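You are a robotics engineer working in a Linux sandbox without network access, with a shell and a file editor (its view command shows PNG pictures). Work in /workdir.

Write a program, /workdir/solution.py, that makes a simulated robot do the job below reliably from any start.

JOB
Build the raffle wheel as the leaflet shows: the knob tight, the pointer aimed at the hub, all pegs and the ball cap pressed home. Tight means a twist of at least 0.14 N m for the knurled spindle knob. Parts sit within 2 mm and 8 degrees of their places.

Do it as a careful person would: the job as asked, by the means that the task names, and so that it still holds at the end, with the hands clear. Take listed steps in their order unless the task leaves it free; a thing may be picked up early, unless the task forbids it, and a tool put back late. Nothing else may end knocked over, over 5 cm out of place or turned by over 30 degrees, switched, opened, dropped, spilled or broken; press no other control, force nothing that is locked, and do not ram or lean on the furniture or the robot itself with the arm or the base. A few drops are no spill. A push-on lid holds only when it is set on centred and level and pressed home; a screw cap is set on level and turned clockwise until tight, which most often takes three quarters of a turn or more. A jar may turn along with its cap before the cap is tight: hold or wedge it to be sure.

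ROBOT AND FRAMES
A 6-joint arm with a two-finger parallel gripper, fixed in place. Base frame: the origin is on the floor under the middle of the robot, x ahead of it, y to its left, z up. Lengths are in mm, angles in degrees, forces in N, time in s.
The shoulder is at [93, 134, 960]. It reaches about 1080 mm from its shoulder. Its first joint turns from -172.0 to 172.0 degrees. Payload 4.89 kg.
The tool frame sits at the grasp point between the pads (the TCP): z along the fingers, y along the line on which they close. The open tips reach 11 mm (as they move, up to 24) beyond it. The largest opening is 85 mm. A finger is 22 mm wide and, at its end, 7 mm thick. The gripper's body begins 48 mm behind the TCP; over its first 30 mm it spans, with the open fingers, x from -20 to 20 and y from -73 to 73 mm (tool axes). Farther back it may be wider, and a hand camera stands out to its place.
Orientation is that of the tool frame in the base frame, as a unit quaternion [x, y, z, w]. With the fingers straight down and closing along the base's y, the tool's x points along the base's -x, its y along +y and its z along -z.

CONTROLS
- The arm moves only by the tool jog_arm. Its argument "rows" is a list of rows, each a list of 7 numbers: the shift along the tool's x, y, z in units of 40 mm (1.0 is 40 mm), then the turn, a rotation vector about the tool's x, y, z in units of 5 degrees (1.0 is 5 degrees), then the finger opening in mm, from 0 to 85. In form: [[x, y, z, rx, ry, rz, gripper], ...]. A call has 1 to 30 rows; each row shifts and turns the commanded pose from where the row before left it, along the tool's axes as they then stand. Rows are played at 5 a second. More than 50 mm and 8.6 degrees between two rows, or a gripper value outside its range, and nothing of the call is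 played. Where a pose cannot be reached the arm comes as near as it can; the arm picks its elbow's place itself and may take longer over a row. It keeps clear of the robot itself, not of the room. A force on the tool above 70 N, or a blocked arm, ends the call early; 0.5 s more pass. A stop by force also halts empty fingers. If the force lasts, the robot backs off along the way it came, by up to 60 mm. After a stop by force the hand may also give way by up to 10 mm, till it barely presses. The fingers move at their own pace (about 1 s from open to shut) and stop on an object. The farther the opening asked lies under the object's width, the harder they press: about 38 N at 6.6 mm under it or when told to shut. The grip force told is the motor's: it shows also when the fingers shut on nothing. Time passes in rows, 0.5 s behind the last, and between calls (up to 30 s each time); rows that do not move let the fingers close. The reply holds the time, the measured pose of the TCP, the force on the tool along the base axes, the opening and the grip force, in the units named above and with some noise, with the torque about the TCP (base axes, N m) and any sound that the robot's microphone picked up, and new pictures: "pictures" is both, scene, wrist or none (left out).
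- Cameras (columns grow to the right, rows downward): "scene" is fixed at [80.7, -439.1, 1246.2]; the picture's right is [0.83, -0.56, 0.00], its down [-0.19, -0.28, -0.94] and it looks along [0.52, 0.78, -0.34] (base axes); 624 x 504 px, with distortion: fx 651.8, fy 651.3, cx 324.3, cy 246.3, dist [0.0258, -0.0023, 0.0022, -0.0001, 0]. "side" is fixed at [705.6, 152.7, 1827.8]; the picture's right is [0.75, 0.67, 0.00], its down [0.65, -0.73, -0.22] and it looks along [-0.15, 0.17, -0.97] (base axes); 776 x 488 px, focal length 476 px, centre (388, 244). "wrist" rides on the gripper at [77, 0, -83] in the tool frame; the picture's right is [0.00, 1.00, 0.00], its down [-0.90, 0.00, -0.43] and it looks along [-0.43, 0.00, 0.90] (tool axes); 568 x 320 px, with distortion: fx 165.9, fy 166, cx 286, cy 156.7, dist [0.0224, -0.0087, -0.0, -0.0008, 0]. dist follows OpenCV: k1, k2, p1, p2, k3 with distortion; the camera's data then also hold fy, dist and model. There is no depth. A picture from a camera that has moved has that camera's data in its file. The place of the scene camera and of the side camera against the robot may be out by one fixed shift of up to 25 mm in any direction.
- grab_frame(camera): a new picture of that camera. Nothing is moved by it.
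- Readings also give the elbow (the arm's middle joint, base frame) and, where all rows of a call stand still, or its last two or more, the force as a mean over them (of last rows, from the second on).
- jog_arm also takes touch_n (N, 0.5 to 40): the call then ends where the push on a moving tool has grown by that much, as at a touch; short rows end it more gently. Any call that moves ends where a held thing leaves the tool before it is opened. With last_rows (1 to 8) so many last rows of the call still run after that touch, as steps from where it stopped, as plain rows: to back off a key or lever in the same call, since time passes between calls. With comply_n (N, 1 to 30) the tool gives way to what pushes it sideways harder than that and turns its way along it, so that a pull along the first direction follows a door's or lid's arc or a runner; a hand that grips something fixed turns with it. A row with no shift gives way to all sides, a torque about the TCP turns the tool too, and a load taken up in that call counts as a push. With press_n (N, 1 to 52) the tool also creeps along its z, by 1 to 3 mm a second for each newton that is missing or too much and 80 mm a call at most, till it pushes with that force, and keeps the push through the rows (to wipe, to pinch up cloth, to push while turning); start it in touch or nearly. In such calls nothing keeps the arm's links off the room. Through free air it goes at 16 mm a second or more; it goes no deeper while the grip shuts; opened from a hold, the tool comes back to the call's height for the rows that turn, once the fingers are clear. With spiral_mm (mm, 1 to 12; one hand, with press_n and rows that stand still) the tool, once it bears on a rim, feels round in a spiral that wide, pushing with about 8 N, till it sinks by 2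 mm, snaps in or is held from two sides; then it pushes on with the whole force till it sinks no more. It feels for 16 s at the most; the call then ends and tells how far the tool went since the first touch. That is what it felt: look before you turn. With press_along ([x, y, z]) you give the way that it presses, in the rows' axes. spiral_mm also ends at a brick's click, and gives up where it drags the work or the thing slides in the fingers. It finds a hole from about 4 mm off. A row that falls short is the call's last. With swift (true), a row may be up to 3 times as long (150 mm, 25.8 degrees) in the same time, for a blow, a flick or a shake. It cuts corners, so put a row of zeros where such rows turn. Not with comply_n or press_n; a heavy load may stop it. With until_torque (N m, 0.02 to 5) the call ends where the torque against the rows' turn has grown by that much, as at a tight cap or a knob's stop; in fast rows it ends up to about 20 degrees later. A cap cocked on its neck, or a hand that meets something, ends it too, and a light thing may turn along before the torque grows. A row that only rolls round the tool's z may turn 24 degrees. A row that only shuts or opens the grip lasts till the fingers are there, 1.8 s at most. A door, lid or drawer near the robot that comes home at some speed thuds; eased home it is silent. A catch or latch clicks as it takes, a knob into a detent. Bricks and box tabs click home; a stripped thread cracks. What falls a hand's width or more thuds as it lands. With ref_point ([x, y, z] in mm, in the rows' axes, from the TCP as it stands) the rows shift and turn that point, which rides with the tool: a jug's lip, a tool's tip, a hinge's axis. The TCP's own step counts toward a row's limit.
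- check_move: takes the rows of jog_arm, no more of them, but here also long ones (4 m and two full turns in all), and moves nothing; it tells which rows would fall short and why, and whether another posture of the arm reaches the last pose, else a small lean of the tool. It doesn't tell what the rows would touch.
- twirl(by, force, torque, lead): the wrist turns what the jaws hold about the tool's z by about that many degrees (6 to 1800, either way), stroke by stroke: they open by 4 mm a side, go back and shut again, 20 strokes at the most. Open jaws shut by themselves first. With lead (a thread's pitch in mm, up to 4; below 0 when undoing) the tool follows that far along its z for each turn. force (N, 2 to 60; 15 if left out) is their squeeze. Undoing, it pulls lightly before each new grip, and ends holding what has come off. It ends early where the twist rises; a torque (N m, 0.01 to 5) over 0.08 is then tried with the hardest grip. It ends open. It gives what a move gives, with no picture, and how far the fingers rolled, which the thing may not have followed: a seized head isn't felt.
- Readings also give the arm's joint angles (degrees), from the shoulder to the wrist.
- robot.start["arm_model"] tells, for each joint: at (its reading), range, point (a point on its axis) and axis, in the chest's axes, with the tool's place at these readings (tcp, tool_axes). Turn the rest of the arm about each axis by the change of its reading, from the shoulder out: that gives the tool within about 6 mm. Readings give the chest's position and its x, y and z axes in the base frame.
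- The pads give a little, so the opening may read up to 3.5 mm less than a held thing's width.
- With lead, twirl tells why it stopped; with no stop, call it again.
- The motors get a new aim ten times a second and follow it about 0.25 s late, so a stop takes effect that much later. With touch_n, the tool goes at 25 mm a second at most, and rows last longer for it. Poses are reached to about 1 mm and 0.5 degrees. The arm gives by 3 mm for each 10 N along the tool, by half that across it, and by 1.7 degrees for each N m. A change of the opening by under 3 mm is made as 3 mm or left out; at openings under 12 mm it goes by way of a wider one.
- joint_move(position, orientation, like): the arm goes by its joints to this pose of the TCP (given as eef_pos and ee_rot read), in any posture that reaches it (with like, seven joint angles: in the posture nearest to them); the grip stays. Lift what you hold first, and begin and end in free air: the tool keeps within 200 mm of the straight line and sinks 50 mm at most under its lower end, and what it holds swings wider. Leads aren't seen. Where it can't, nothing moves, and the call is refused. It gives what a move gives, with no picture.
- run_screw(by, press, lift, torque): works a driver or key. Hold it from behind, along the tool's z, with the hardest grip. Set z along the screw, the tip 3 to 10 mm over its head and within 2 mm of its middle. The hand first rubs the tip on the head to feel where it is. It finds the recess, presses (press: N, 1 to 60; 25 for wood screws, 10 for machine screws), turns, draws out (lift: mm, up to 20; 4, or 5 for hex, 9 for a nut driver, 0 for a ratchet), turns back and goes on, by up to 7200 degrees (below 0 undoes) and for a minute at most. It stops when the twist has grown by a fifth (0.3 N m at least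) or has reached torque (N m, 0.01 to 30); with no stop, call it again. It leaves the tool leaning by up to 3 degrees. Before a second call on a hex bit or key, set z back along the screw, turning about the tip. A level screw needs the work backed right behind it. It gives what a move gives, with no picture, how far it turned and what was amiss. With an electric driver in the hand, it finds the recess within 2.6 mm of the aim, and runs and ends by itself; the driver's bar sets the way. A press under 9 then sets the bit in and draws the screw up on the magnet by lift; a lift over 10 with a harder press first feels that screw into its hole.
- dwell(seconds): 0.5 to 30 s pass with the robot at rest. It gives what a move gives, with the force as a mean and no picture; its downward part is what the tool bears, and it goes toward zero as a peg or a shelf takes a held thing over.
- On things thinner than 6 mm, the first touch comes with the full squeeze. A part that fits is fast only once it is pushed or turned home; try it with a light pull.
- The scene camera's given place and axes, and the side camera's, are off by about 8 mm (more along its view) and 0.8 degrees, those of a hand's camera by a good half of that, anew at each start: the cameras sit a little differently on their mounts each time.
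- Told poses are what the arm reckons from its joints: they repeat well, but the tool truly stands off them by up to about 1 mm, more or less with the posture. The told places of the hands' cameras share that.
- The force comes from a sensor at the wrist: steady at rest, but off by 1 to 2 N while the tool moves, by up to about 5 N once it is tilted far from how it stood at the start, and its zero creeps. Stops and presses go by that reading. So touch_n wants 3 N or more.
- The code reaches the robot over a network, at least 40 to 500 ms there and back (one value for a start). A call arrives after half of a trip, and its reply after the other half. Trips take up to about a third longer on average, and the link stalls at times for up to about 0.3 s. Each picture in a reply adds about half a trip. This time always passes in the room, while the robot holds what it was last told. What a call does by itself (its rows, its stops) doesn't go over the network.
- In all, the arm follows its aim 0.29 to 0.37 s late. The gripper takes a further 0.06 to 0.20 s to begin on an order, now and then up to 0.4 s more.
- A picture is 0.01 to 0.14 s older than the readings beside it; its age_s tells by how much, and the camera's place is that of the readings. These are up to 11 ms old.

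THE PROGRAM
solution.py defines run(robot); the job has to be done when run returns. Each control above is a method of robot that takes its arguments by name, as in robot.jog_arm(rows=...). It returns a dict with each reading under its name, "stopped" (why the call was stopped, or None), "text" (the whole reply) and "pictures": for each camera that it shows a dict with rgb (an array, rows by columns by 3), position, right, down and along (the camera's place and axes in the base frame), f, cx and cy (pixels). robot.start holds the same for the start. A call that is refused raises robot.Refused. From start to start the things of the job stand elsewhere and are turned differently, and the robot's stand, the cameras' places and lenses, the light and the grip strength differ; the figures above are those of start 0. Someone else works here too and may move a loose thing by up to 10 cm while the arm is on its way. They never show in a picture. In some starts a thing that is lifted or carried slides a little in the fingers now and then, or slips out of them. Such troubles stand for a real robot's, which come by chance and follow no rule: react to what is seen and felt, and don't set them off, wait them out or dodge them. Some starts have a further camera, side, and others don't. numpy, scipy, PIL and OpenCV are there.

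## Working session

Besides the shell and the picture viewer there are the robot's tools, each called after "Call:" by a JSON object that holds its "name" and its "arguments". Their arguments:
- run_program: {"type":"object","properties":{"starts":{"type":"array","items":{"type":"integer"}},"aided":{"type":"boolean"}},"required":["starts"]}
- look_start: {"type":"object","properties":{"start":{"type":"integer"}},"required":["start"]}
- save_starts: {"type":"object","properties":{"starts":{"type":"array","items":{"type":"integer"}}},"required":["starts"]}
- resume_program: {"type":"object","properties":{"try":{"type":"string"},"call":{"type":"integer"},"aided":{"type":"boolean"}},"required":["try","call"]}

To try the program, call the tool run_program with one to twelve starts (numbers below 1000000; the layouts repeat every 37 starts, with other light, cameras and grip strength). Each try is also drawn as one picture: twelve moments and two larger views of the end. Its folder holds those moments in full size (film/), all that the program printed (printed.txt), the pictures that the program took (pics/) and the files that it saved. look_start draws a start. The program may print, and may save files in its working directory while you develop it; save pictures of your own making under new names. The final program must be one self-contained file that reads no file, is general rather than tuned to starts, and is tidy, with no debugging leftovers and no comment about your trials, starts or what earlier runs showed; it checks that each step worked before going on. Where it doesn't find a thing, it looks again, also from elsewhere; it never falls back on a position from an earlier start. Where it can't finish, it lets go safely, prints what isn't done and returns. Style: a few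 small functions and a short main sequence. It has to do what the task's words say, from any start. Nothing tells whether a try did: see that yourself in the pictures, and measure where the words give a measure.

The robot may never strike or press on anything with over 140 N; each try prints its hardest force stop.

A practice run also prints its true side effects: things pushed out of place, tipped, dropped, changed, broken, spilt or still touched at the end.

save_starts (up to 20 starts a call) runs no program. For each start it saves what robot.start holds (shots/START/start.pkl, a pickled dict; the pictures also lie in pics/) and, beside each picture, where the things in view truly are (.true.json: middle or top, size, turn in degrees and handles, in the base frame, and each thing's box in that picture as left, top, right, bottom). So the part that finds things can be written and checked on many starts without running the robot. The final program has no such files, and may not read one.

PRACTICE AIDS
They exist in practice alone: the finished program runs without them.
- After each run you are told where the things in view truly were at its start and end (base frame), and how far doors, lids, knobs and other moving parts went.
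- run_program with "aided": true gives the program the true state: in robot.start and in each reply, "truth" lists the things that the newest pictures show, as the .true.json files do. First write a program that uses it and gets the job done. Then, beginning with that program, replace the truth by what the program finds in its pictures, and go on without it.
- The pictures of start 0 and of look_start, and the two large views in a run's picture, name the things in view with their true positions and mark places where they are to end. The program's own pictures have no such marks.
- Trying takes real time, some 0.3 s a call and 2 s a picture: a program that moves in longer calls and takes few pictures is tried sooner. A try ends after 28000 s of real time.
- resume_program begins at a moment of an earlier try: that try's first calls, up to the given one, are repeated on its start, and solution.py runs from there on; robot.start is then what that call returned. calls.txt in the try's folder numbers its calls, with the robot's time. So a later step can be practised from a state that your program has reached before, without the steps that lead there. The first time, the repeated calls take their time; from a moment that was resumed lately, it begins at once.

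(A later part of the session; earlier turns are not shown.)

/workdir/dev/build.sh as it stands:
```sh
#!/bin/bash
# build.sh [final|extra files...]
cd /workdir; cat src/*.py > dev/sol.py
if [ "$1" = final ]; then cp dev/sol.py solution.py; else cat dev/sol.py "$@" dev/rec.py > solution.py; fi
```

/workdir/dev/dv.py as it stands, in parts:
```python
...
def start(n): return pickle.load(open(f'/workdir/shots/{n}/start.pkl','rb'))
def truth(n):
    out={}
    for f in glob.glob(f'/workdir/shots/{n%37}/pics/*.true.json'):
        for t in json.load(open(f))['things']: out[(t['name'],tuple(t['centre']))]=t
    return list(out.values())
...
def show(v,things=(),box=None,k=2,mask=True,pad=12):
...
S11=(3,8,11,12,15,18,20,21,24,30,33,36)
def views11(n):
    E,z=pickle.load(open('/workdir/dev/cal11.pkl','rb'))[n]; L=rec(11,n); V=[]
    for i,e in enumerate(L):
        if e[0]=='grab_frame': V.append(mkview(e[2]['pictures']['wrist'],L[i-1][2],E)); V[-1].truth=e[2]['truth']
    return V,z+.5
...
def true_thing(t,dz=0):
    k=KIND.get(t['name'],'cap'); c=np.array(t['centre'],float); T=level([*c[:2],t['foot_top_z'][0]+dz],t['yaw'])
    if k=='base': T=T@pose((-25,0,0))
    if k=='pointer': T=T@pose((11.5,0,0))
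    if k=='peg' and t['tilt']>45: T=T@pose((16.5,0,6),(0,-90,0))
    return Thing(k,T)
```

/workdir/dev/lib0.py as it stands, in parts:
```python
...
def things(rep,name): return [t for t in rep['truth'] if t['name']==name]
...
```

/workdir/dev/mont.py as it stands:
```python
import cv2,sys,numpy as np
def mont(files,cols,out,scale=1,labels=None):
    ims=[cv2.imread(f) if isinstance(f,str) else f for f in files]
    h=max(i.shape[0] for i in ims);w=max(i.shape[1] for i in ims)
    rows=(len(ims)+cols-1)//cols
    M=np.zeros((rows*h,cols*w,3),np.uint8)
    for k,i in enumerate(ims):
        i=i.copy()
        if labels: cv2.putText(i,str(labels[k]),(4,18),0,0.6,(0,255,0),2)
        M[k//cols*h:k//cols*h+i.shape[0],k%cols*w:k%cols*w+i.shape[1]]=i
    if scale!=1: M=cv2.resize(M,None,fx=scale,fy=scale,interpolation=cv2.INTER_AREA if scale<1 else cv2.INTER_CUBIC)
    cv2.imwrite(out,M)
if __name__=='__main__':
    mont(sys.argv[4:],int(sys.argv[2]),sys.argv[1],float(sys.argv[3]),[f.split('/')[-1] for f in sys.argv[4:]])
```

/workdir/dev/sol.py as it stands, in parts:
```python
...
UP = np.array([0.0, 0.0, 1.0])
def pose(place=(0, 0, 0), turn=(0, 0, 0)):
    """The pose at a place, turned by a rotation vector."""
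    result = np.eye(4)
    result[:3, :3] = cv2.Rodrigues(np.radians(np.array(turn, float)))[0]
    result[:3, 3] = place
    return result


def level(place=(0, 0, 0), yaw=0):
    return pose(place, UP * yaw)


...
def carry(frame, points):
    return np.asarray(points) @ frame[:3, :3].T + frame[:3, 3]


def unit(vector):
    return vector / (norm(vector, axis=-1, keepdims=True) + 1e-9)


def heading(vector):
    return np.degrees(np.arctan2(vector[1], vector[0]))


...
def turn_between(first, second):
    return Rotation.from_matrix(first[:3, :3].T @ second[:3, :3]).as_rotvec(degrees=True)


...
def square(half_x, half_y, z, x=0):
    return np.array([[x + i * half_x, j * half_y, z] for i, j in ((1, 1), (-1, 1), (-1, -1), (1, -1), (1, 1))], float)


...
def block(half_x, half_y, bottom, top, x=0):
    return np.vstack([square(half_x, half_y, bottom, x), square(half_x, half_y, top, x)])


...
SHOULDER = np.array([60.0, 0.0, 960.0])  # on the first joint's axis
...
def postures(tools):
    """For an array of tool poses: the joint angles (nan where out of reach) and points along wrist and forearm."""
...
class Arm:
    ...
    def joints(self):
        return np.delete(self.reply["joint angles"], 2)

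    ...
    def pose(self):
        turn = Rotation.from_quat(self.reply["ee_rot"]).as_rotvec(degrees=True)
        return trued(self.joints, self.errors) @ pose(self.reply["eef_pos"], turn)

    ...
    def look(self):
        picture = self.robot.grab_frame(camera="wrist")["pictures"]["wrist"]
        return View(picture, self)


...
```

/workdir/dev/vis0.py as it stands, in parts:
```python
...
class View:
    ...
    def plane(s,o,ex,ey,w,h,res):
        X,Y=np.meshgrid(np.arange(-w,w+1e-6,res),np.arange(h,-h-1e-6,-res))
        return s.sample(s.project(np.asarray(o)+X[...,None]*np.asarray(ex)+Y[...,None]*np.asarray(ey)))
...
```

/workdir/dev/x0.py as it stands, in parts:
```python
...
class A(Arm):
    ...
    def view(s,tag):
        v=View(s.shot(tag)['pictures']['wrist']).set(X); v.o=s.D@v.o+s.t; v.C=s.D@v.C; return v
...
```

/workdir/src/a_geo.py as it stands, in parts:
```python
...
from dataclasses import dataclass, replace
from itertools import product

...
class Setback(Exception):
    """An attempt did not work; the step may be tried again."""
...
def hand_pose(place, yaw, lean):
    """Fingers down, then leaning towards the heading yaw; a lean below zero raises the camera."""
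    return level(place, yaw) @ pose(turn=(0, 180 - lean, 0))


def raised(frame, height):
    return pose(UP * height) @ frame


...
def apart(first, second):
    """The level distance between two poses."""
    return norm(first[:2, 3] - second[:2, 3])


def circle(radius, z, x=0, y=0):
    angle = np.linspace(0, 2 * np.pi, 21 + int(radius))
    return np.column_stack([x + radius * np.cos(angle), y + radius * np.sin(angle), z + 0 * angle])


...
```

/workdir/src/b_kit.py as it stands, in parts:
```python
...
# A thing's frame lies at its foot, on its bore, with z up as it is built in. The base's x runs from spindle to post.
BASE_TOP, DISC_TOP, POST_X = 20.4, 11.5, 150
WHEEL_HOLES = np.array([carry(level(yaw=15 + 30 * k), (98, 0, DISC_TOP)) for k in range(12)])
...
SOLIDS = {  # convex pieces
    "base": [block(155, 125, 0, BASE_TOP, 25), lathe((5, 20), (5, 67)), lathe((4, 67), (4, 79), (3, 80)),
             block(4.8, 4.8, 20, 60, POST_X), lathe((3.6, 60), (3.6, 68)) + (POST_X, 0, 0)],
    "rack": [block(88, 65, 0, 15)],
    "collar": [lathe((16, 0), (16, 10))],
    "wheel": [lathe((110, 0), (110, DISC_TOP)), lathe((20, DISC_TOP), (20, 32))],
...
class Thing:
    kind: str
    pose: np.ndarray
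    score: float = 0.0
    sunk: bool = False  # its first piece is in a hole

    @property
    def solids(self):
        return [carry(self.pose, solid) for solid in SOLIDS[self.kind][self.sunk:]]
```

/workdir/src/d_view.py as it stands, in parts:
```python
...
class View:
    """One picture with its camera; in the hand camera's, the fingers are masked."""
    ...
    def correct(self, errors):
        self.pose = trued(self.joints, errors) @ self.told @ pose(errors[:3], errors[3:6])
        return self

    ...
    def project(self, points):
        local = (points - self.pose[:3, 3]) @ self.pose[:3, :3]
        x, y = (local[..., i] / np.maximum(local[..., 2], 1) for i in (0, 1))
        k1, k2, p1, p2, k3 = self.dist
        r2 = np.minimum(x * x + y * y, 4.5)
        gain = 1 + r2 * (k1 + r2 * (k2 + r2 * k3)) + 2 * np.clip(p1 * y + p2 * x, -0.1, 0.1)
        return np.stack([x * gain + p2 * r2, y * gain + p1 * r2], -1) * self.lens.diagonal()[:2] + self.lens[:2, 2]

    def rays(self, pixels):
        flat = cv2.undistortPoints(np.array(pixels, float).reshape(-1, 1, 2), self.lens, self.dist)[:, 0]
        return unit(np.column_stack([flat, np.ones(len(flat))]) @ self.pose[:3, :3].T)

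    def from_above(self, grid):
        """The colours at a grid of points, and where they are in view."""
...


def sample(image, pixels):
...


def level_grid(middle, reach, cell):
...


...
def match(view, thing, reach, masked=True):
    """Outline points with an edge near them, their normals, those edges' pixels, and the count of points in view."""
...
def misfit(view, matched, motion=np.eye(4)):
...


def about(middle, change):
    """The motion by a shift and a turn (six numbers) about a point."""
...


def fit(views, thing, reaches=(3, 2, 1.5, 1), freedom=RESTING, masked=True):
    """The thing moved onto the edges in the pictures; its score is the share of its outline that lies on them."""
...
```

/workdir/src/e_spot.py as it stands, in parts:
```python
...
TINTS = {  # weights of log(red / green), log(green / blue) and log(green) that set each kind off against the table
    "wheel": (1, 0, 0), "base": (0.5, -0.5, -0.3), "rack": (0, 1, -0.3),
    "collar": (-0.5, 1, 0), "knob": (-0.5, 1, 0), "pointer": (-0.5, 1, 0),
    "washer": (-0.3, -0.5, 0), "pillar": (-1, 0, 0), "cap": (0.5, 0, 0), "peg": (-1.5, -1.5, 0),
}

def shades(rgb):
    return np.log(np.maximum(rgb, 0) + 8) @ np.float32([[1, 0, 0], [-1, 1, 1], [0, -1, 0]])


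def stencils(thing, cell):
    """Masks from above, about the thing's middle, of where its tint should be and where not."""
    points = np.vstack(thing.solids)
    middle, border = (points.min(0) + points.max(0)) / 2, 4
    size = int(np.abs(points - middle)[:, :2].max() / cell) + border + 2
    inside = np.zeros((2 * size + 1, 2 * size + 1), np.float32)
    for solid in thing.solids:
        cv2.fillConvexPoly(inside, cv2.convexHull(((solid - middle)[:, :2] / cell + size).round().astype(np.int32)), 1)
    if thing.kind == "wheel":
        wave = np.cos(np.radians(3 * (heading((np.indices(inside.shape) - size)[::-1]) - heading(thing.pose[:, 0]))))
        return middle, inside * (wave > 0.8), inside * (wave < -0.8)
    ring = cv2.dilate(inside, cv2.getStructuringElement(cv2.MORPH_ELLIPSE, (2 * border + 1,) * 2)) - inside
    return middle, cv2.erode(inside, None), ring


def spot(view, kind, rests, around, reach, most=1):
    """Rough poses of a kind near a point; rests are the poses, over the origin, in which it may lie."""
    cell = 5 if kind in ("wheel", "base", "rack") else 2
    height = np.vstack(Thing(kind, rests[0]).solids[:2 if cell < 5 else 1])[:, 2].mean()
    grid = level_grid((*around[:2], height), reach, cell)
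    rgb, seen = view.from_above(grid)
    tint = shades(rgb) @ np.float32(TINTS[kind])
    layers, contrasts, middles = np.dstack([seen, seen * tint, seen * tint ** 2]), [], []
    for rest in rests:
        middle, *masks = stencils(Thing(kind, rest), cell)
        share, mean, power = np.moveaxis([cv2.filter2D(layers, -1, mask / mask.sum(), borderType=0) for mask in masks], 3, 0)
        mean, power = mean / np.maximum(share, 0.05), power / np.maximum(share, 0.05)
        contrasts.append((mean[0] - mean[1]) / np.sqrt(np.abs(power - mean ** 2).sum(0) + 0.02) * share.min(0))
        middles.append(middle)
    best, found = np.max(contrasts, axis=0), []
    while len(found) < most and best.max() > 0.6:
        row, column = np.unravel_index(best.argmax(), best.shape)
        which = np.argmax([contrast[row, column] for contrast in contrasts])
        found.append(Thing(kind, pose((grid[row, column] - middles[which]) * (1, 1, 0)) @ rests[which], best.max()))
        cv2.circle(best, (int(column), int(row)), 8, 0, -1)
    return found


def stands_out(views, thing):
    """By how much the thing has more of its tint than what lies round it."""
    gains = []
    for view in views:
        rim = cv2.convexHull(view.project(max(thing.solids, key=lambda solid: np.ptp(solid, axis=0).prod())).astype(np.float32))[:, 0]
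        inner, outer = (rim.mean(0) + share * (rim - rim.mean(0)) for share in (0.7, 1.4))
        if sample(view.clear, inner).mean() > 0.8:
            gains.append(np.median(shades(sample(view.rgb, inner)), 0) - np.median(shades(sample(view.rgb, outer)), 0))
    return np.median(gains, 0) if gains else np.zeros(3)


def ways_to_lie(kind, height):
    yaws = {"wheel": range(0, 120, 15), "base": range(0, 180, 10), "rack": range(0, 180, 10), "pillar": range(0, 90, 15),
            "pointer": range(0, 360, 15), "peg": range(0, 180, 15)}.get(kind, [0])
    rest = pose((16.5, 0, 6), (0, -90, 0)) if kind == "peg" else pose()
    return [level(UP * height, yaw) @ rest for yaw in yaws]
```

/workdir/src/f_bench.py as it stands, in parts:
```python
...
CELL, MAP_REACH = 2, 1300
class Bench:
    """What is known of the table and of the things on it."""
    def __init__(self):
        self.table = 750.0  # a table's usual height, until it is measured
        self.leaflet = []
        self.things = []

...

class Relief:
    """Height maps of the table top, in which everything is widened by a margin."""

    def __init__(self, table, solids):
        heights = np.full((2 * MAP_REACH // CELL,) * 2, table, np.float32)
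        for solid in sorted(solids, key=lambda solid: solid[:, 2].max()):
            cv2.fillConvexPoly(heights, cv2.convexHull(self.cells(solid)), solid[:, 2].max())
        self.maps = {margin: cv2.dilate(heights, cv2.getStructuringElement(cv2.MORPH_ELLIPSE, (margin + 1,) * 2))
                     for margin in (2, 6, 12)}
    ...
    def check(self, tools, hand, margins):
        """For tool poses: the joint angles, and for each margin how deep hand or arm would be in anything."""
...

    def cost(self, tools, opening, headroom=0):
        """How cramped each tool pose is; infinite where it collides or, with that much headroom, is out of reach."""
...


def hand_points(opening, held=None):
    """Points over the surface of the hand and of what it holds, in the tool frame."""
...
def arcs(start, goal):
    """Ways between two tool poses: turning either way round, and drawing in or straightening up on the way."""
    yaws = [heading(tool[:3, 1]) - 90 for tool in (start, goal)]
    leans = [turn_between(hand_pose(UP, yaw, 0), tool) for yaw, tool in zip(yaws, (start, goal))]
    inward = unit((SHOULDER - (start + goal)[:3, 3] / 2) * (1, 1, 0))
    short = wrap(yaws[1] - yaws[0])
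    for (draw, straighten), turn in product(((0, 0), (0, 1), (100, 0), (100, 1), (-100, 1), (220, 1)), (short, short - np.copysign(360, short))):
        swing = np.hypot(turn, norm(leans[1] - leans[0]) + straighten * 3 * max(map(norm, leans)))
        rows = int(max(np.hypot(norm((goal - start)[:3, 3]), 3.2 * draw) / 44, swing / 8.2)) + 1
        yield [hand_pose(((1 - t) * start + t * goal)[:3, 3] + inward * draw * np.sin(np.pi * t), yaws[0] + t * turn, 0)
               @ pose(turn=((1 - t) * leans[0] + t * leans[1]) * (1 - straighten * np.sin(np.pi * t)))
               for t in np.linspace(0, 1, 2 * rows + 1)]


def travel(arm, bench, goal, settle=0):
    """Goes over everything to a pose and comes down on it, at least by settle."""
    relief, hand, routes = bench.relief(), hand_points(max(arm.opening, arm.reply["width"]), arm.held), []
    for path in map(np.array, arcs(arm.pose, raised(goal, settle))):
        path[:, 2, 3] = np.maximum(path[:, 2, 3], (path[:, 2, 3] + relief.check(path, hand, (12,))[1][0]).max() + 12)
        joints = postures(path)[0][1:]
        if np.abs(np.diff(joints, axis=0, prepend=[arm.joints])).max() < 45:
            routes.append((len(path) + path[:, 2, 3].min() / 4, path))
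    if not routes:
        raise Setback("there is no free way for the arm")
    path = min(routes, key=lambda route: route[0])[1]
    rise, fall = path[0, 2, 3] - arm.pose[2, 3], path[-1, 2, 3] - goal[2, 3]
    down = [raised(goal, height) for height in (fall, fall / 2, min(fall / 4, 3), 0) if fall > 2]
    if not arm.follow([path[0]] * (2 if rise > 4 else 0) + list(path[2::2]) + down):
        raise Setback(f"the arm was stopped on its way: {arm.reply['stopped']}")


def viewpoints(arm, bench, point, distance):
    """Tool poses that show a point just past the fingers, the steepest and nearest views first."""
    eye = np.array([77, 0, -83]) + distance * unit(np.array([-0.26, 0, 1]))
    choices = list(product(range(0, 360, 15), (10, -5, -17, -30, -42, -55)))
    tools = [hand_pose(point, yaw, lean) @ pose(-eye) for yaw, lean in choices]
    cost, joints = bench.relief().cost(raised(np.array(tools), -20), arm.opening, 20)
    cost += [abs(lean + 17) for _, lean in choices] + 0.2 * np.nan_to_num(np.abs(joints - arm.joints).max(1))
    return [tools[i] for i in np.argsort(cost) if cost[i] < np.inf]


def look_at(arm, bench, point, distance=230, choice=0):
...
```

```bash
cd /workdir && python - <<'E'
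import re
s=open('src/e_spot.py').read()
a=s.index('def spot('); b=s.index('    layers, contrasts')
s=s[:a]+'''def tint_map(views, kind, grid):
    """The tint that most pictures agree on at each point of a grid, and where enough of them show it."""
    tints = np.sort([np.where(seen, shades(rgb) @ np.float32(TINTS[kind]), np.inf)
                     for rgb, seen in (view.from_above(grid) for view in views)], axis=0)
    count = np.isfinite(tints).sum(0)
    seen = count >= (2 if len(views) > 3 else 1)
    return np.where(seen, np.take_along_axis(tints, (count[None] - 1) // 2, 0)[0], 0), seen


def spot(views, kind, rests, around, reach, most=1):
    """Rough poses of a kind near a point; rests are the poses, over the origin, in which it may lie."""
    cell = 5 if kind in LARGE else 2
    height = np.vstack(Thing(kind, rests[0]).solids[:1 if kind in LARGE else 2])[:, 2].mean()
    grid = level_grid((*around[:2], min(height, rests[0][2, 3] + 15)), reach, cell)
    tint, seen = tint_map(views, kind, grid)
'''+s[b:]
s=s.replace('''    "wheel": (1, 0, 0), ''','''    "leaflet": (-1.5, -1.5, 0.5), "wheel": (1, 0, 0), ''')
s=s.replace('''

def shades''','''LARGE = ("leaflet", "base", "wheel", "rack")


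def shades''')
s=s.replace('''    points = np.vstack(thing.solids)
''','''    solids = [carry(thing.pose, square(15, LEAFLET_HALF, 0, 15))] if thing.kind == "leaflet" else thing.solids
    points = np.vstack(solids)
''').replace('''    for solid in thing.solids:
        cv2.fillConvexPoly(inside''','''    for solid in solids:
        cv2.fillConvexPoly(inside''').replace('''{"wheel": range(0, 120, 15),''','''{"leaflet": range(0, 180, 3), "wheel": range(0, 120, 15),''')
open('src/e_spot.py','w').write(s)
s=open('src/b_kit.py').read()
s=s.replace('BASE_TOP, DISC_TOP, POST_X = 20.4, 11.5, 150','BASE_TOP, DISC_TOP, POST_X, LEAFLET_HALF = 20.4, 11.5, 150, 218')
s=s.replace('''    "rack": [block''','''    "leaflet": [carry(pose(turn=(0, 20, 0)), block(1, LEAFLET_HALF, 0, 300, 1))],
    "rack": [block''')
open('src/b_kit.py','w').write(s)
E
dev/build.sh dev/collect.py; cat > /tmp/t3.py <<'E'
import sys,time; sys.path.insert(0,'dev')
from dv import *
ims=[]
for n in S11:
    V,z=views11(n); V=V[:5]; B=[true_thing(t) for t in truth(n) if 'base' in t['name']][0]
    c=carry(B.pose,(25,0,0)); g=level_grid(c+UP*5,500,3); t,seen=tint_map(V,'leaflet',g); im=((t-np.median(t[seen]))*100+100).clip(0,255).astype(np.uint8)*seen
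    ims.append(cv2.cvtColor(im,cv2.COLOR_GRAY2BGR))
mont(ims,4,'/tmp/a.png',1,S11)
E
python /tmp/t3.py
```

```text
(no output)
```

View /tmp/a.png

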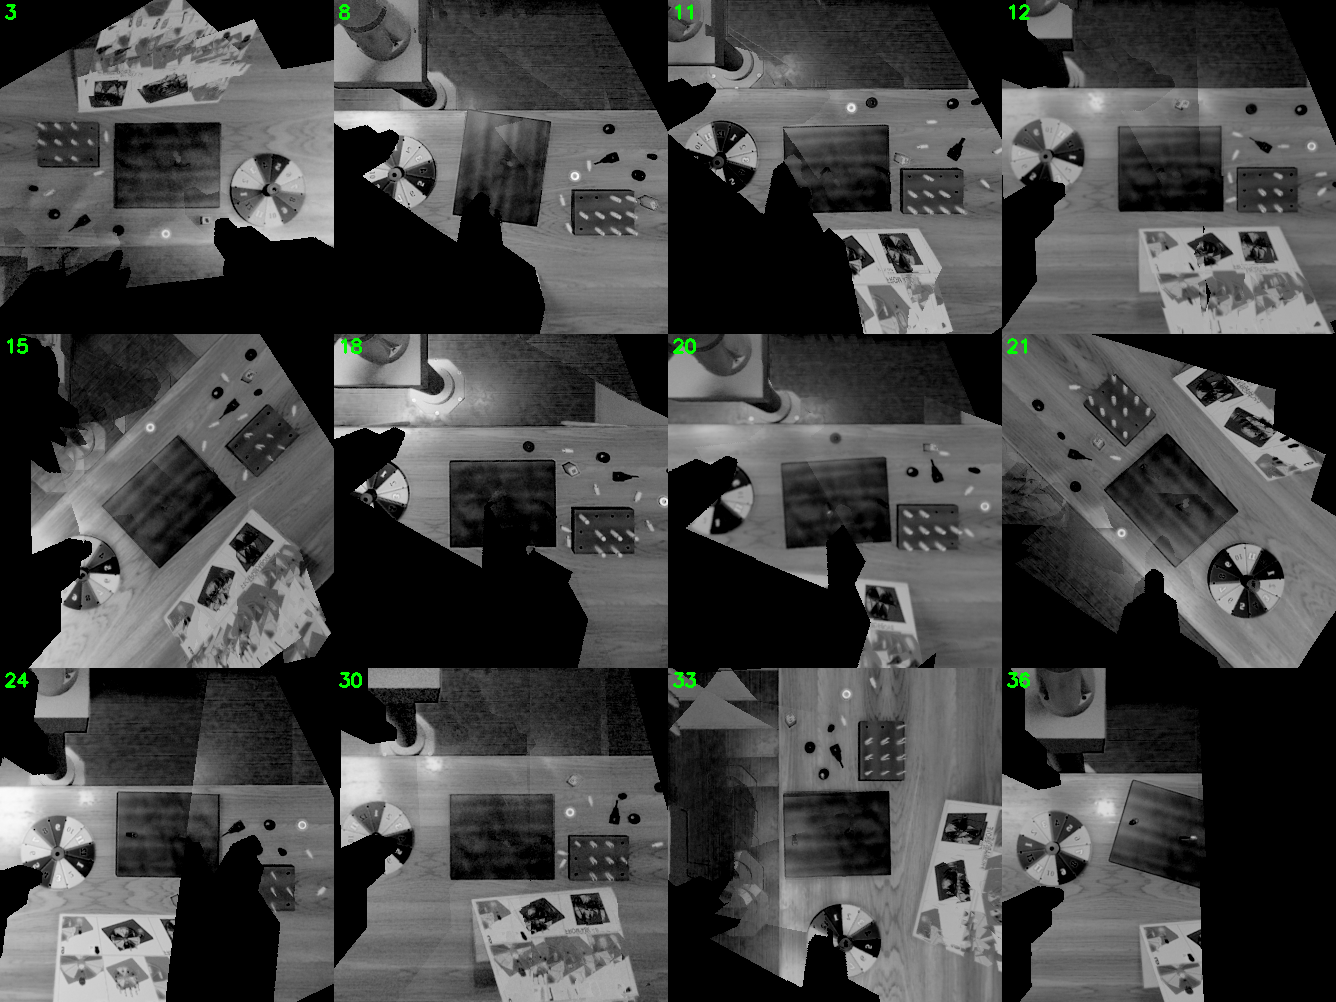

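```bash
cd /workdir && python - <<'E'
s=open('src/e_spot.py').read()
a=s.index('def stencils('); b=s.index('def tint_map')
s=s[:a]+'''def stencils(thing, cell):
    """Masks from above, about the thing's middle, of where its tint should be and where not."""
    points = np.vstack(thing.solids)
    middle, border = (points.min(0) + points.max(0)) / 2, 4
    size = int(np.abs(points - middle)[:, :2].max() / cell) + border + 2
    inside = np.zeros((2 * size + 1, 2 * size + 1), np.float32)
    for solid in thing.solids:
        cv2.fillConvexPoly(inside, cv2.convexHull(((solid - middle)[:, :2] / cell + size).round().astype(np.int32)), 1)
    ring = cv2.dilate(inside, cv2.getStructuringElement(cv2.MORPH_ELLIPSE, (2 * border + 1,) * 2)) - inside
    local = np.moveaxis(carry(inv(thing.pose), level_grid(middle, size * cell, cell)), 2, 0)
    if thing.kind == "wheel":  # red sectors against green ones
        wave = np.cos(np.radians(3 * heading(local)))
        return middle, inside * (wave > 0.8), inside * (wave < -0.8)
    used = local[0] < 25 if thing.kind == "leaflet" else 1  # its lower margin
    return middle, cv2.erode(inside, None) * used, ring * used


'''+s[b:]
s=s.replace('"leaflet": range(0, 180, 3)','"leaflet": range(0, 360, 4)')
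open('src/e_spot.py','w').write(s)
E
dev/build.sh dev/collect.py; cat > /tmp/t3.py <<'E'
import sys,time; sys.path.insert(0,'dev')
from dv import *
ims=[]
for n in (3,12,15,21,30,33):
    V,z=views11(n); V=V[:5]; B=[true_thing(t) for t in truth(n) if 'base' in t['name']][0]; t0=time.time()
    C=spot(V,'leaflet',ways_to_lie('leaflet',z),B.pose[:3,3],700,6)
    F=[fit(V,c,(8,6,4,3,2,1.5),(30,30,.01,10,10,10)) for c in C]; f=max(F,key=lambda t:t.score)
    print(n,[(round(float(c.score),1),round(float(f.score),2)) for c,f in zip(C,F)],f.pose[:3,3],turn_between(level(yaw=heading(f.pose[:,1])-90),f.pose),time.time()-t0)
    s=start(n); ims+=[show(V[2],[f],k=.8),show(View(s['pictures']['scene']),[f],k=.5)]
mont(ims,4,'/tmp/a.png',1)
E
python /tmp/t3.py
```

```text
3 [(1.9, 0.39), (1.5, 0.29), (1.4, 0.3), (1.4, 0.31), (1.3, 0.34), (1.2, 0.43)] [ 628.74 -616.48  766.76] [-1.31 12.53 -0.14] 1.6676292419433594
12 [(2.3, 0.72), (2.2, 0.58), (2.0, 0.66), (2.0, 0.25), (1.9, 0.45), (1.9, 0.14)] [ 91.67 999.14 754.22] [5.   7.14 0.31] 1.6347460746765137
15 [(2.6, 0.57), (2.6, 0.62), (2.5, 0.7), (2.3, 0.2), (2.2, 0.47), (2.1, 0.7)] [ 163.91 1075.98  755.  ] [4.3  7.1  0.27] 1.648345708847046
21 [(2.1, 0.56), (2.1, 0.56), (1.9, 0.53), (1.8, 0.38), (1.7, 0.49), (1.6, 0.3)] [1012.79  513.39  751.84] [0.7  2.32 0.01] 1.6380829811096191
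30 [(2.1, 0.72), (2.1, 0.61), (2.1, 0.37), (2.0, 0.34), (1.9, 0.68), (1.9, 0.61)] [  -4.42 1033.34  762.75] [ 3.52 12.46  0.38] 1.6386587619781494
33 [(2.5, 0.32), (1.5, 0.15), (1.4, 0.14), (1.3, 0.47), (1.2, 0.45), (1.2, 0.23)] [452.45 202.82 750.54] [-0.81 -0.52  0.  ] 1.6649353504180908
```

View /tmp/a.png

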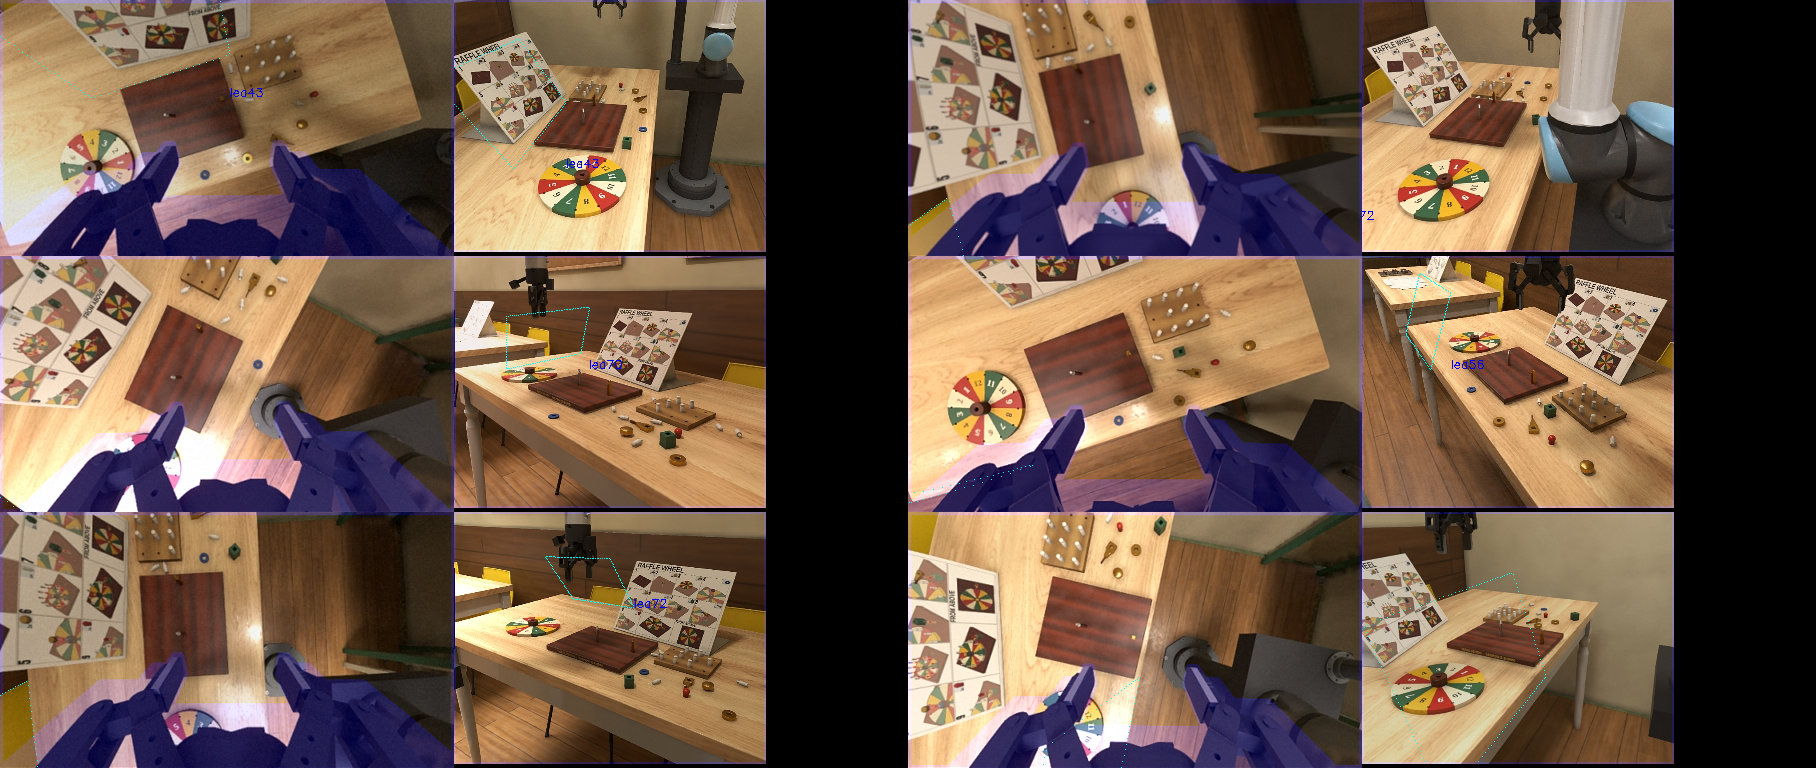

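```bash
cd /workdir && cat > /tmp/t3.py <<'E'
import sys,time; sys.path.insert(0,'dev')
from dv import *
from itertools import combinations
def cloud(views):
    sift=cv2.SIFT_create(contrastThreshold=.02); F=[]
    for v in views:
        g=np.log(v.rgb.mean(2)+8); g=cv2.normalize(g,None,0,255,cv2.NORM_MINMAX).astype(np.uint8)
        k,d=sift.detectAndCompute(g,v.clear.astype(np.uint8)); F.append((v.pose[:3,3],v.rays([p.pt for p in k]),d))
    P=[]
    for (o1,r1,d1),(o2,r2,d2) in combinations(F,2):
        if norm(o1-o2)<50: continue
        for a,b in cv2.BFMatcher().knnMatch(d1,d2,2):
            if a.distance<.85*b.distance:
                A=np.column_stack([r1[a.queryIdx],-r2[a.trainIdx]]); s=np.linalg.lstsq(A,o2-o1,rcond=None)[0]
                if norm(A@s-o2+o1)<3 and s.min()>60: P.append(o1+s[0]*A[:,0])
    return np.array(P)
ims=[]
rng=np.random.default_rng(0)
for n in (3,11,12,15,21,30,33):
    V,z=views11(n); P=cloud(V[:9]); P=P[(P[:,2]>775)&(P[:,2]<1060)]
    best=None
    for _ in range(500):
        a,b,c=P[rng.choice(len(P),3,replace=False)]; nn=unit(np.cross(b-a,c-a)); i=np.abs((P-a)@nn)<3
        if .2<abs(nn[2])<.8 and (best is None or i.sum()>best.sum()): best=i
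    Q=P[best]; m=Q.mean(0); nn=np.linalg.svd(Q-m)[2][2]; nn*=np.sign(nn[2]); y=unit(np.cross(nn,UP)); u=np.cross(y,nn); u*=np.sign(u[2]); o=m-u*(m[2]-z)/u[2]
    print(n,len(Q),np.degrees(np.arcsin(nn[2])),np.percentile((Q-o)@y,[0,2,98,100]))
    g=o+np.arange(-300,300,2)[None,:,None]*y+np.arange(420,-30,-2)[:,None,None]*u
    ims.append(View(start(n)['pictures']['scene']).from_above(g)[0][...,::-1].clip(0,255).astype(np.uint8))
mont(ims,4,'/tmp/a.png',1)
E
python /tmp/t3.py
```

```text
3 116 33.16502996313751 [-164.2  -150.77  199.05  211.93]
11 255 29.915504779052238 [-109.92 -100.51  116.53  156.8 ]
12 317 29.850766183603934 [-193.63 -172.21  202.12  220.14]
15 289 29.900859880738494 [-226.27 -199.7   166.33  175.12]
21 67 32.12302738791677 [-190.51 -180.45  175.45  179.04]
30 248 29.780999911720304 [-202.75 -194.81  190.01  190.56]
33 290 29.18228274654498 [-214.58 -178.86  160.95  171.49]
```

View /tmp/a.png

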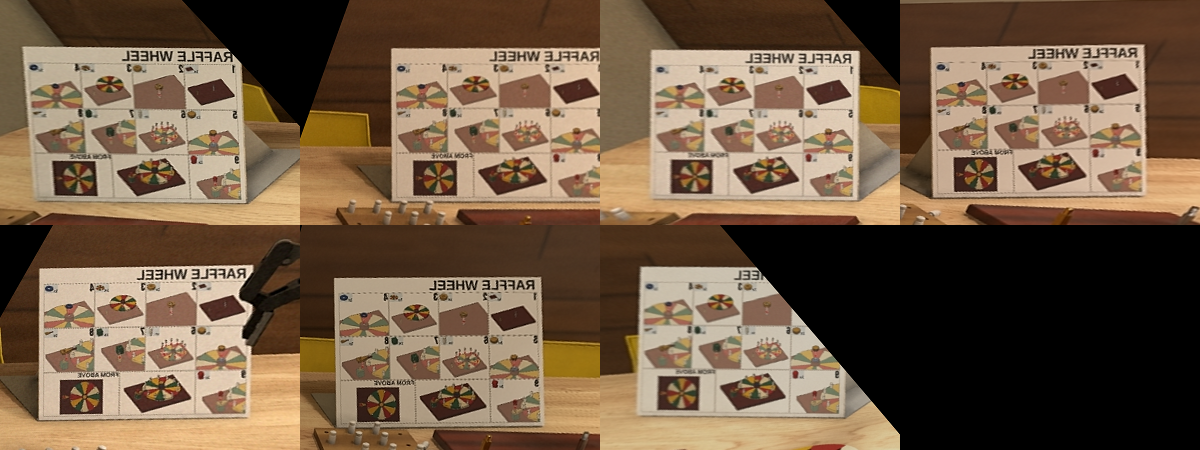

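```bash
cd /workdir
python - <<'E'
s=open('src/b_kit.py').read()
s=s.replace('BASE_TOP, DISC_TOP, POST_X, LEAFLET_HALF = 20.4, 11.5, 150, 218','BASE_TOP, DISC_TOP, POST_X = 20.4, 11.5, 150')
s=s.replace('''    "leaflet": [carry(pose(turn=(0, 20, 0)), block(1, LEAFLET_HALF, 0, 300, 1))],\n''','')
s=s.replace('''    sunk: bool = False  # its first piece is in a hole

    @property
    def solids(self):
        return [carry(self.pose, solid) for solid in SOLIDS[self.kind][self.sunk:]]
''','''    on: object = None  # the Thing that it is fitted to

    @property
    def solids(self):
        sunk = self.kind == "peg" and self.on is not None
        return [carry(self.pose, solid) for solid in SOLIDS[self.kind][sunk:]]

    @property
    def middle(self):
        points = np.vstack(SOLIDS[self.kind])
        return carry(self.pose, (points.min(0) + points.max(0)) / 2)
''')
open('src/b_kit.py','w').write(s)

s=open('src/e_spot.py').read()
s=s.replace('"leaflet": (-1.5, -1.5, 0.5), ','').replace('("leaflet", "base"','("base"').replace('"leaflet": range(0, 360, 4), ','')
s=s.replace('''    used = local[0] < 25 if thing.kind == "leaflet" else 1  # its lower margin
    return middle, cv2.erode(inside, None) * used, ring * used''','''    bare = norm(local[:2], axis=0) > 115 if thing.kind == "base" else 1
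    return cv2.erode(inside, None) * bare, ring''')
s=s.replace('return middle, inside * (wave','return inside * (wave')
s=s.replace('''    points = np.vstack(thing.solids)
    middle, border = (points.min(0) + points.max(0)) / 2, 4
    size = int(np.abs(points - middle)[:, :2].max() / cell) + border + 2''','''    middle, border = thing.middle, 4
    size = int(np.abs(np.vstack(thing.solids) - middle)[:, :2].max() / cell) + border + 2''')
a=s.index('def spot('); b=s.index('def stands_out')
s=s[:a]+'''def spot(views, rests, around, reach, most):
    """Rough places of things near a point, given the ways in which they may rest."""
    kind = rests[0].kind
    cell = 5 if kind in LARGE else 2
    grid = level_grid((*around[:2], min(rests[0].middle[2], rests[0].pose[2, 3] + 14)), reach, cell)
    tint, seen = tint_map(views, kind, grid)
    layers, contrasts = np.dstack([seen, seen * tint, seen * tint ** 2]), []
    for rest in rests:
        sums = [cv2.filter2D(layers, -1, mask / mask.sum(), borderType=0) for mask in stencils(rest, cell)]
        share, mean, power = np.moveaxis(sums, 3, 0)
        mean, power = mean / np.maximum(share, 0.05), power / np.maximum(share, 0.05)
        contrasts.append((mean[0] - mean[1]) / np.sqrt(np.abs(power - mean ** 2).sum(0) + 0.02) * share.min(0))
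    best, found = np.max(contrasts, axis=0), []
    while len(found) < most and best.max() > 0.6:
        row, column = np.unravel_index(best.argmax(), best.shape)
        rest = rests[np.argmax([contrast[row, column] for contrast in contrasts])]
        found.append(Thing(kind, pose((grid[row, column] - rest.middle) * (1, 1, 0)) @ rest.pose, best.max()))
        cv2.circle(best, (int(column), int(row)), 8, 0, -1)
    return found


'''+s[b:]
s=s.replace("    return np.median(gains, 0) if gains else np.zeros(3)","    return np.median(gains, 0) @ TINTS[thing.kind] if gains else 0")
s=s.replace("    return [level(UP * height, yaw) @ rest for yaw in yaws]","    return [Thing(kind, level(UP * height, yaw) @ rest) for yaw in yaws]")
s+='''def nearest_views(views, point):
    def distance(view):
        return norm(view.pose[:3, 3] - point) + 1000 * (1 - sample(view.clear, view.project(point + circle(15, 0))).mean())
    return sorted(views, key=distance)[:5]


def find(views, kind, height, around, reach, most=3):
    """Things of a kind that rest at a height near a point, the surest first."""
    found = []
    for rough in spot(views, ways_to_lie(kind, height), around, reach, most):
        near = nearest_views(views, rough.middle)
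        yaws = {"base": (0, 180), "peg": (0, 180), "pointer": (0, 180), "pillar": (0, 30, 60)}.get(kind, [0])
        guesses = [Thing(kind, about(rough.middle, np.eye(6)[5] * yaw) @ rough.pose) for yaw in yaws]
        thing = max((fit(near, guess, (5, 3, 2, 1.5, 1)) for guess in guesses), key=lambda thing: thing.score)
        thing.dbg = rough.score, stands_out(near, thing)
        if kind in LARGE or stands_out(near, thing) > 0.1:
            found.append(thing)
    return sorted(found, key=lambda thing: -thing.score)


def features(view):
    grey = cv2.normalize(np.log(view.rgb.mean(2) + 8), None, 0, 255, cv2.NORM_MINMAX).astype(np.uint8)
    keys, looks = cv2.SIFT_create(contrastThreshold=0.02).detectAndCompute(grey, view.clear.astype(np.uint8))
    return view.pose[:3, 3], view.rays([key.pt for key in keys] + [(0, 0)]), looks


def point_cloud(views):
    """The places of features that show in two pictures."""
    points, marked = [np.zeros(3)], [found for found in map(features, views) if len(found[1]) > 5]
    for (eye, rays, looks), (other_eye, other_rays, other_looks) in combinations(marked, 2):
        for best, second in cv2.BFMatcher().knnMatch(looks, other_looks, 2):
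            if best.distance < 0.85 * second.distance and norm(other_eye - eye) > 50:
                pair = np.column_stack([rays[best.queryIdx], -other_rays[best.trainIdx]])
                depths = np.linalg.lstsq(pair, other_eye - eye, rcond=None)[0]
                if norm(eye + pair @ depths - other_eye) < 5 and depths.min() > 60:
                    points.append(eye + depths[0] * pair[:, 0])
    return np.array(points)


def find_leaflet(views, table):
    """The leaflet on its stand as a flight of steps; it is the slanting plane with the most features."""
    slant, width, planes = np.tan(np.radians(30)), 435, []
    points = point_cloud(views) - UP * table
    points = points[(points[:, 2] > 30) & (points[:, 2] < LEAFLET_TOP)]
    for yaw in range(360):
        x, y, z = carry(level(yaw=-yaw), points).T
        counts, bounds = np.histogram(x - slant * z, np.arange(300, 1400, 4))
        foot = bounds[np.convolve(counts, np.ones(3), "same").argmax()] + 2
        planes.append((y[np.abs(x - slant * z - foot) < 6], foot, yaw))
    across, foot, yaw = max(planes, key=lambda plane: len(plane[0]))
    if len(across) < 40:
        raise Setback("the leaflet was not found")
    left, right = np.percentile(across, (2, 98))
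    frame = level(UP * table, yaw) @ pose((foot, (left + right) / 2, 0))
    half = width - min(right - left, width) / 2
    return [carry(frame, block(100 - slant * z / 2, half, 0, z + 10, 100 + slant * z / 2)) for z in range(0, LEAFLET_TOP, 10)]


'''
s=s.replace('LARGE = ("base", "wheel", "rack")\n','LARGE = ("base", "wheel", "rack")\nLEAFLET_TOP = 270\n')
open('src/e_spot.py','w').write(s)
s=open('src/a_geo.py').read().replace('import product','import combinations, product'); open('src/a_geo.py','w').write(s)

s=open('src/f_bench.py').read()
a=s.index('        self.leaflet = []'); b=s.index('class Relief')
s=s[:a]+'''        self.leaflet = [block(MAP_REACH, MAP_REACH, 0, self.table + LEAFLET_TOP)]  # anywhere, until it is found
        self.things = []

    def all(self, kind):
        return [thing for thing in self.things if thing.kind == kind]

    def one(self, kind):
        return self.all(kind)[0]

    def move(self, thing, motion):
        thing.pose = motion @ thing.pose
        for rider in self.things:
            if rider.on is thing:
                self.move(rider, motion)

    def relief(self, without=None, wary=False):
        """A wary relief allows for things having been shifted since they were seen."""
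        solids = self.leaflet + [solid for thing in self.things if thing is not without for solid in thing.solids]
        solids += [carry(base.pose, block(180, 105, 0, 82, 75)) for base in self.all("base") if wary]
        return Relief(self.table + 40 * wary, solids)


'''+s[b:]
a=s.index('    relief, hand, routes = bench.relief()'); b=s.index('        joints = postures(path)[0][1:]')
s=s[:a]+'''    relief, routes = bench.relief(wary=apart(arm.pose, goal) > 60), []
    hand = hand_points(max(arm.opening, arm.reply["width"]), arm.held)
    for path in map(np.array, arcs(arm.pose, raised(goal, settle))):
        needed = path[:, 2, 3] + relief.check(path, hand, (12,))[1][0] + 12
        ramps = needed - 8 * np.maximum(np.abs(np.subtract.outer(*[range(len(path))] * 2)) - 3, 0)
        path[:, 2, 3] = np.maximum(path[:, 2, 3], ramps.max(1))
'''+s[b:]
s=s.replace('3.2 * draw) / 44','3.2 * draw) / 41').replace('path[:, 2, 3].min() / 4','path[:, 2, 3].max() / 4')
s=s.replace('bench.relief().cost(raised(np.array(tools), -20), arm.opening, 20)','bench.relief(wary=True).cost(raised(np.array(tools), -10), arm.opening, 20)')
open('src/f_bench.py','w').write(s)
E
cat > src/g_survey.py <<'E'
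# ---------------------------------------------------------------- looking round

def overview(arm, bench, bearing, radius):
    place = carry(level(SHOULDER * (1, 1, 0), bearing), (radius, 0, bench.table + LEAFLET_TOP + 40))
    travel(arm, bench, hand_pose(place, bearing + 90, -12))
    return arm.look()


def sweep(arm, bench, attempt):
    """Pictures from high up, along an arc over the base."""
    way = (bench.one("base").middle - SHOULDER)[:2]
    radius = np.clip(norm(way) - 50, 480, 700)
    bearings = heading(way) + np.degrees(np.linspace(-400, 400, 8) / radius) * (1 + 0.15 * (attempt % 3))
    if heading(arm.pose[:3, 3] - SHOULDER) > heading(way):
        bearings = bearings[::-1]
    return [overview(arm, bench, bearing, radius) for bearing in bearings]


def locate(bench, views, kind):
    """Finds the base, the wheel or the rack in the pictures and notes its place; tells whether it was found."""
    known = bench.all(kind)
    height = known[0].pose[2, 3] if known and known[0].on else bench.table
    found = find(views, kind, height, np.mean([view.pose[:3, 3] for view in views], 0), 750)
    print(kind, [(round(float(t.score), 2), round(float(t.dbg[0]), 1)) for t in found])
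    if not found or found[0].score < 0.35:
        return False
    if known:
        bench.move(known[0], found[0].pose @ inv(known[0].pose))
    else:
        bench.things.append(found[0])
    return True


def locate_all(bench, views, kinds):
    for kind in kinds:
        if not locate(bench, views, kind):
            raise Setback(f"the {kind} was not found")


def views_round(arm, bench, point, count):
    """Pictures of a point from sides as unlike as the arm can reach."""
    tools = viewpoints(arm, bench, point, 220) + viewpoints(arm, bench, point, 270)
    chosen = tools[:1]
    for _ in tools[1:count]:
        chosen.append(max(tools, key=lambda tool: min(norm(turn_between(tool, other)) + 100 * norm((tool - other)[:3, 2])
                                                      for other in chosen)))
    views = []
    for tool in sorted(chosen, key=lambda tool: -arm.joints[5] * postures(tool[None])[0][0, 5]):
        travel(arm, bench, tool)
        views.append(arm.look())
    return views or [look_at(arm, bench, point)]


def calibrate(arm, bench):
    """Measures the errors of camera and joints, and the table's height, from pictures of the lying wheel."""
    wheel, spread = bench.one("wheel"), np.repeat((40, 6, 2.5), (3, 3, 4))
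    views = views_round(arm, bench, wheel.middle, 8)
    locate_all(bench, views[-1:], ["wheel"])

    def motion(guess):
        return about(wheel.middle, np.r_[guess[10:13], 0, 0, guess[13]])

    def gaps(guess, matches):
        pixels = [misfit(view.correct(guess[:10]), matched, motion(guess)) for view, matched in zip(views, matches)]
        return np.concatenate(pixels + 30 * [guess[:10] / spread])

    for reach in (7, 4, 2.5, 1.5, 1.2):
        matches = [match(view.correct(arm.errors), wheel, reach) for view in views]
        best = least_squares(gaps, np.r_[arm.errors, np.zeros(4)], loss="soft_l1", f_scale=reach / 6, args=[matches]).x
        arm.errors, wheel.pose = best[:10], motion(best) @ wheel.pose
    print("cal", arm.errors.round(2), wheel.pose[2, 3], [round(float(fit([view], wheel, ()).score), 2) for view in views])
    if fit(views, wheel, ()).score < 0.7:
        arm.errors = np.zeros(10)
        raise Setback("the pictures of the wheel do not agree")
    bench.table = wheel.pose[2, 3]


def get_bearings(arm, bench, attempt):
    """Finds base, wheel and leaflet, beginning where the scene camera looks, and calibrates the hand camera."""
    scene = arm.robot.start["pictures"]["scene"]
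    eye, along = np.array(scene["position"]), np.array(scene["along"])
    aim = heading(eye + along * (bench.table - eye[2]) / along[2] - SHOULDER)
    bench.things = []
    if not any(locate(bench, [overview(arm, bench, aim + offset + 7 * attempt, 520)], "base")
               for offset in (0, 20, -20, 40, -40, 60, -60, 80, -80)):
        raise Setback("the base was not found")
    views = sweep(arm, bench, attempt)
    locate_all(bench, views, ("base", "wheel"))
    bench.leaflet = find_leaflet(views, bench.table)
    calibrate(arm, bench)


def standing_pegs(views, holder, holes):
    pegs = [Thing("peg", holder.pose @ pose(hole - 9 * UP), on=holder) for hole in holes]
    pegs = [fit(nearest_views(views, peg.middle), peg, (2, 1.5), (1, 1, 0.01, 0.01, 0.01, 0.01)) for peg in pegs]
    return [peg for peg in pegs if peg.score > 0.45 and stands_out(nearest_views(views, peg.middle), peg) > 0.1]


def survey(arm, bench, attempt=0):
    """Looks over the whole table, from other places at each attempt, and lists what is on it."""
    views = sweep(arm, bench, attempt)
    locate_all(bench, views, LARGE)
    base, rack = bench.one("base"), bench.one("rack")
    row = heading(rack.middle - base.middle) + 25 * attempt
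    for thing, radius, angles in ((rack, 150, (-144, -72, 0, 72, 144)), (base, 190, (90, 230, 290))):
        views += [look_at(arm, bench, carry(level(thing.middle, row + angle), (radius, 0, 0))) for angle in angles]
    locate_all(bench, views_round(arm, bench, base.middle, 3), ["base"])


E
cat > dev/collect.py <<'E'
def run(robot):
    import pickle
    arm, bench = Arm(robot), Bench()
    for f in (get_bearings, survey):
        for attempt in range(2):
            try:
                f(arm, bench, attempt); break
            except Setback as e:
                print('SETBACK', e)
    pickle.dump((arm.errors, bench.table, bench.leaflet, [(t.kind, t.pose) for t in bench.things]), open('bench.pkl', 'wb'))
    print(arm.reply['time_s'])


E
dev/build.sh dev/collect.py; cat > /tmp/t3.py <<'E'
import sys,time; sys.path.insert(0,'dev')
from dv import *
for n in S11:
    V,z=views11(n); V=[v.correct(np.zeros(10)) for v in V[:5]]; T={true_thing(t).kind:true_thing(t) for t in truth(n)}; t0=time.time(); s=f'{n} '
    for kind in ('base','wheel'):
        for W in [[v] for v in V[1:4]]+[V]:
            F=find(W,kind,750,np.mean([v.pose[:3,3] for v in W],0),750)
            s+=' '.join(f"{'*' if apart(f.pose,T[kind].pose)<20 else '~' if norm(f.middle-T[kind].middle)<20 else ''}{f.score*100:.0f}/{f.dbg[0]:.1f}" for f in F[:2])+' | '
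        s+='\n     '
    print(s.rstrip())
E
python /tmp/t3.py
```

```text
3 *89/2.5 55/1.0 | *81/1.8 54/0.8 | *80/1.5 52/0.6 | *70/2.5 39/1.0 | 
     *85/2.0 29/0.8 | *87/1.4 29/0.8 | 29/0.8 24/0.7 | *70/2.0 26/0.8 |
8 *51/1.9 *25/0.9 | ~51/1.5 *38/0.9 | 38/0.6 | *51/1.8 *29/0.9 | 
     *79/1.1 19/0.9 | 28/0.8 22/0.7 | 23/0.7 | *78/1.1 24/0.8 |
11 ~48/2.5 44/0.9 | *58/2.4 46/0.9 | *71/1.3 44/0.7 | *40/1.9 24/0.8 | 
     *75/2.0 18/0.8 | *79/0.8 25/0.9 | 28/0.9 19/0.7 | *67/2.0 10/0.8 |
12 *82/1.7 *45/1.0 | *87/2.6 *43/0.7 | *91/1.4 42/0.6 | *82/2.9 *32/0.9 | 
     *86/2.2 17/0.9 | 25/0.9 24/0.8 | 27/0.8 26/0.8 | *87/2.2 11/0.8 |
15 *72/2.3 *56/0.8 | *64/2.1 45/0.8 | *73/1.0 65/0.7 | *57/2.4 34/0.9 | 
     *76/1.1 16/1.0 | 28/0.8 21/0.8 | 25/0.8 18/0.8 | *73/1.1 19/0.9 |
18 *63/2.6 39/0.8 | *64/2.5 33/0.8 | *85/1.6 | *66/2.6 34/0.8 | 
     *87/1.1 24/0.8 | *87/1.2 30/0.9 | 21/0.7 19/0.7 | *88/1.1 27/0.7 |
20 *74/2.0 55/0.6 | *89/2.0 37/0.8 | *91/1.2 37/0.6 | *78/2.0 32/0.7 | 
     *74/1.0 12/1.1 | *82/1.0 22/0.8 | 14/0.6 13/0.7 | *69/1.0 13/0.8 |
21 *53/1.7 43/0.7 | *56/1.4 45/0.7 | *81/1.3 34/0.6 | *56/1.8 41/0.7 | 
     *66/2.5 20/0.9 | *70/2.2 22/0.9 | *81/1.7 23/0.7 | *66/2.4 17/0.9 |
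24 *65/1.1 46/0.9 | *65/1.1 46/0.9 | *86/1.3 62/0.6 | *54/2.2 40/0.7 | 
     *87/2.4 21/0.8 | *87/2.4 22/0.8 | 17/0.6 14/0.7 | *87/2.4 15/0.8 |
30 *62/1.6 *49/1.0 | *52/2.5 48/0.9 | *84/1.3 | *56/2.9 *39/0.8 | 
     *81/1.3 22/0.9 | 28/0.9 27/0.8 | 28/0.8 27/0.8 | *81/1.3 21/0.7 |
33 *56/2.4 45/0.8 | *56/2.3 44/0.9 | *78/1.3 | *51/2.6 *36/0.9 | 
     *66/1.5 22/0.9 | 30/0.9 23/0.8 | 29/0.6 28/0.8 | *70/1.5 20/0.9 |
36 *86/1.1 58/0.8 | *88/1.2 54/0.8 | *93/1.5 53/0.7 | *81/1.4 76/0.6 | 
     *91/2.1 22/0.8 | *93/2.1 22/0.8 | *92/2.1 24/0.8 | *91/2.1 19/0.8 |
```

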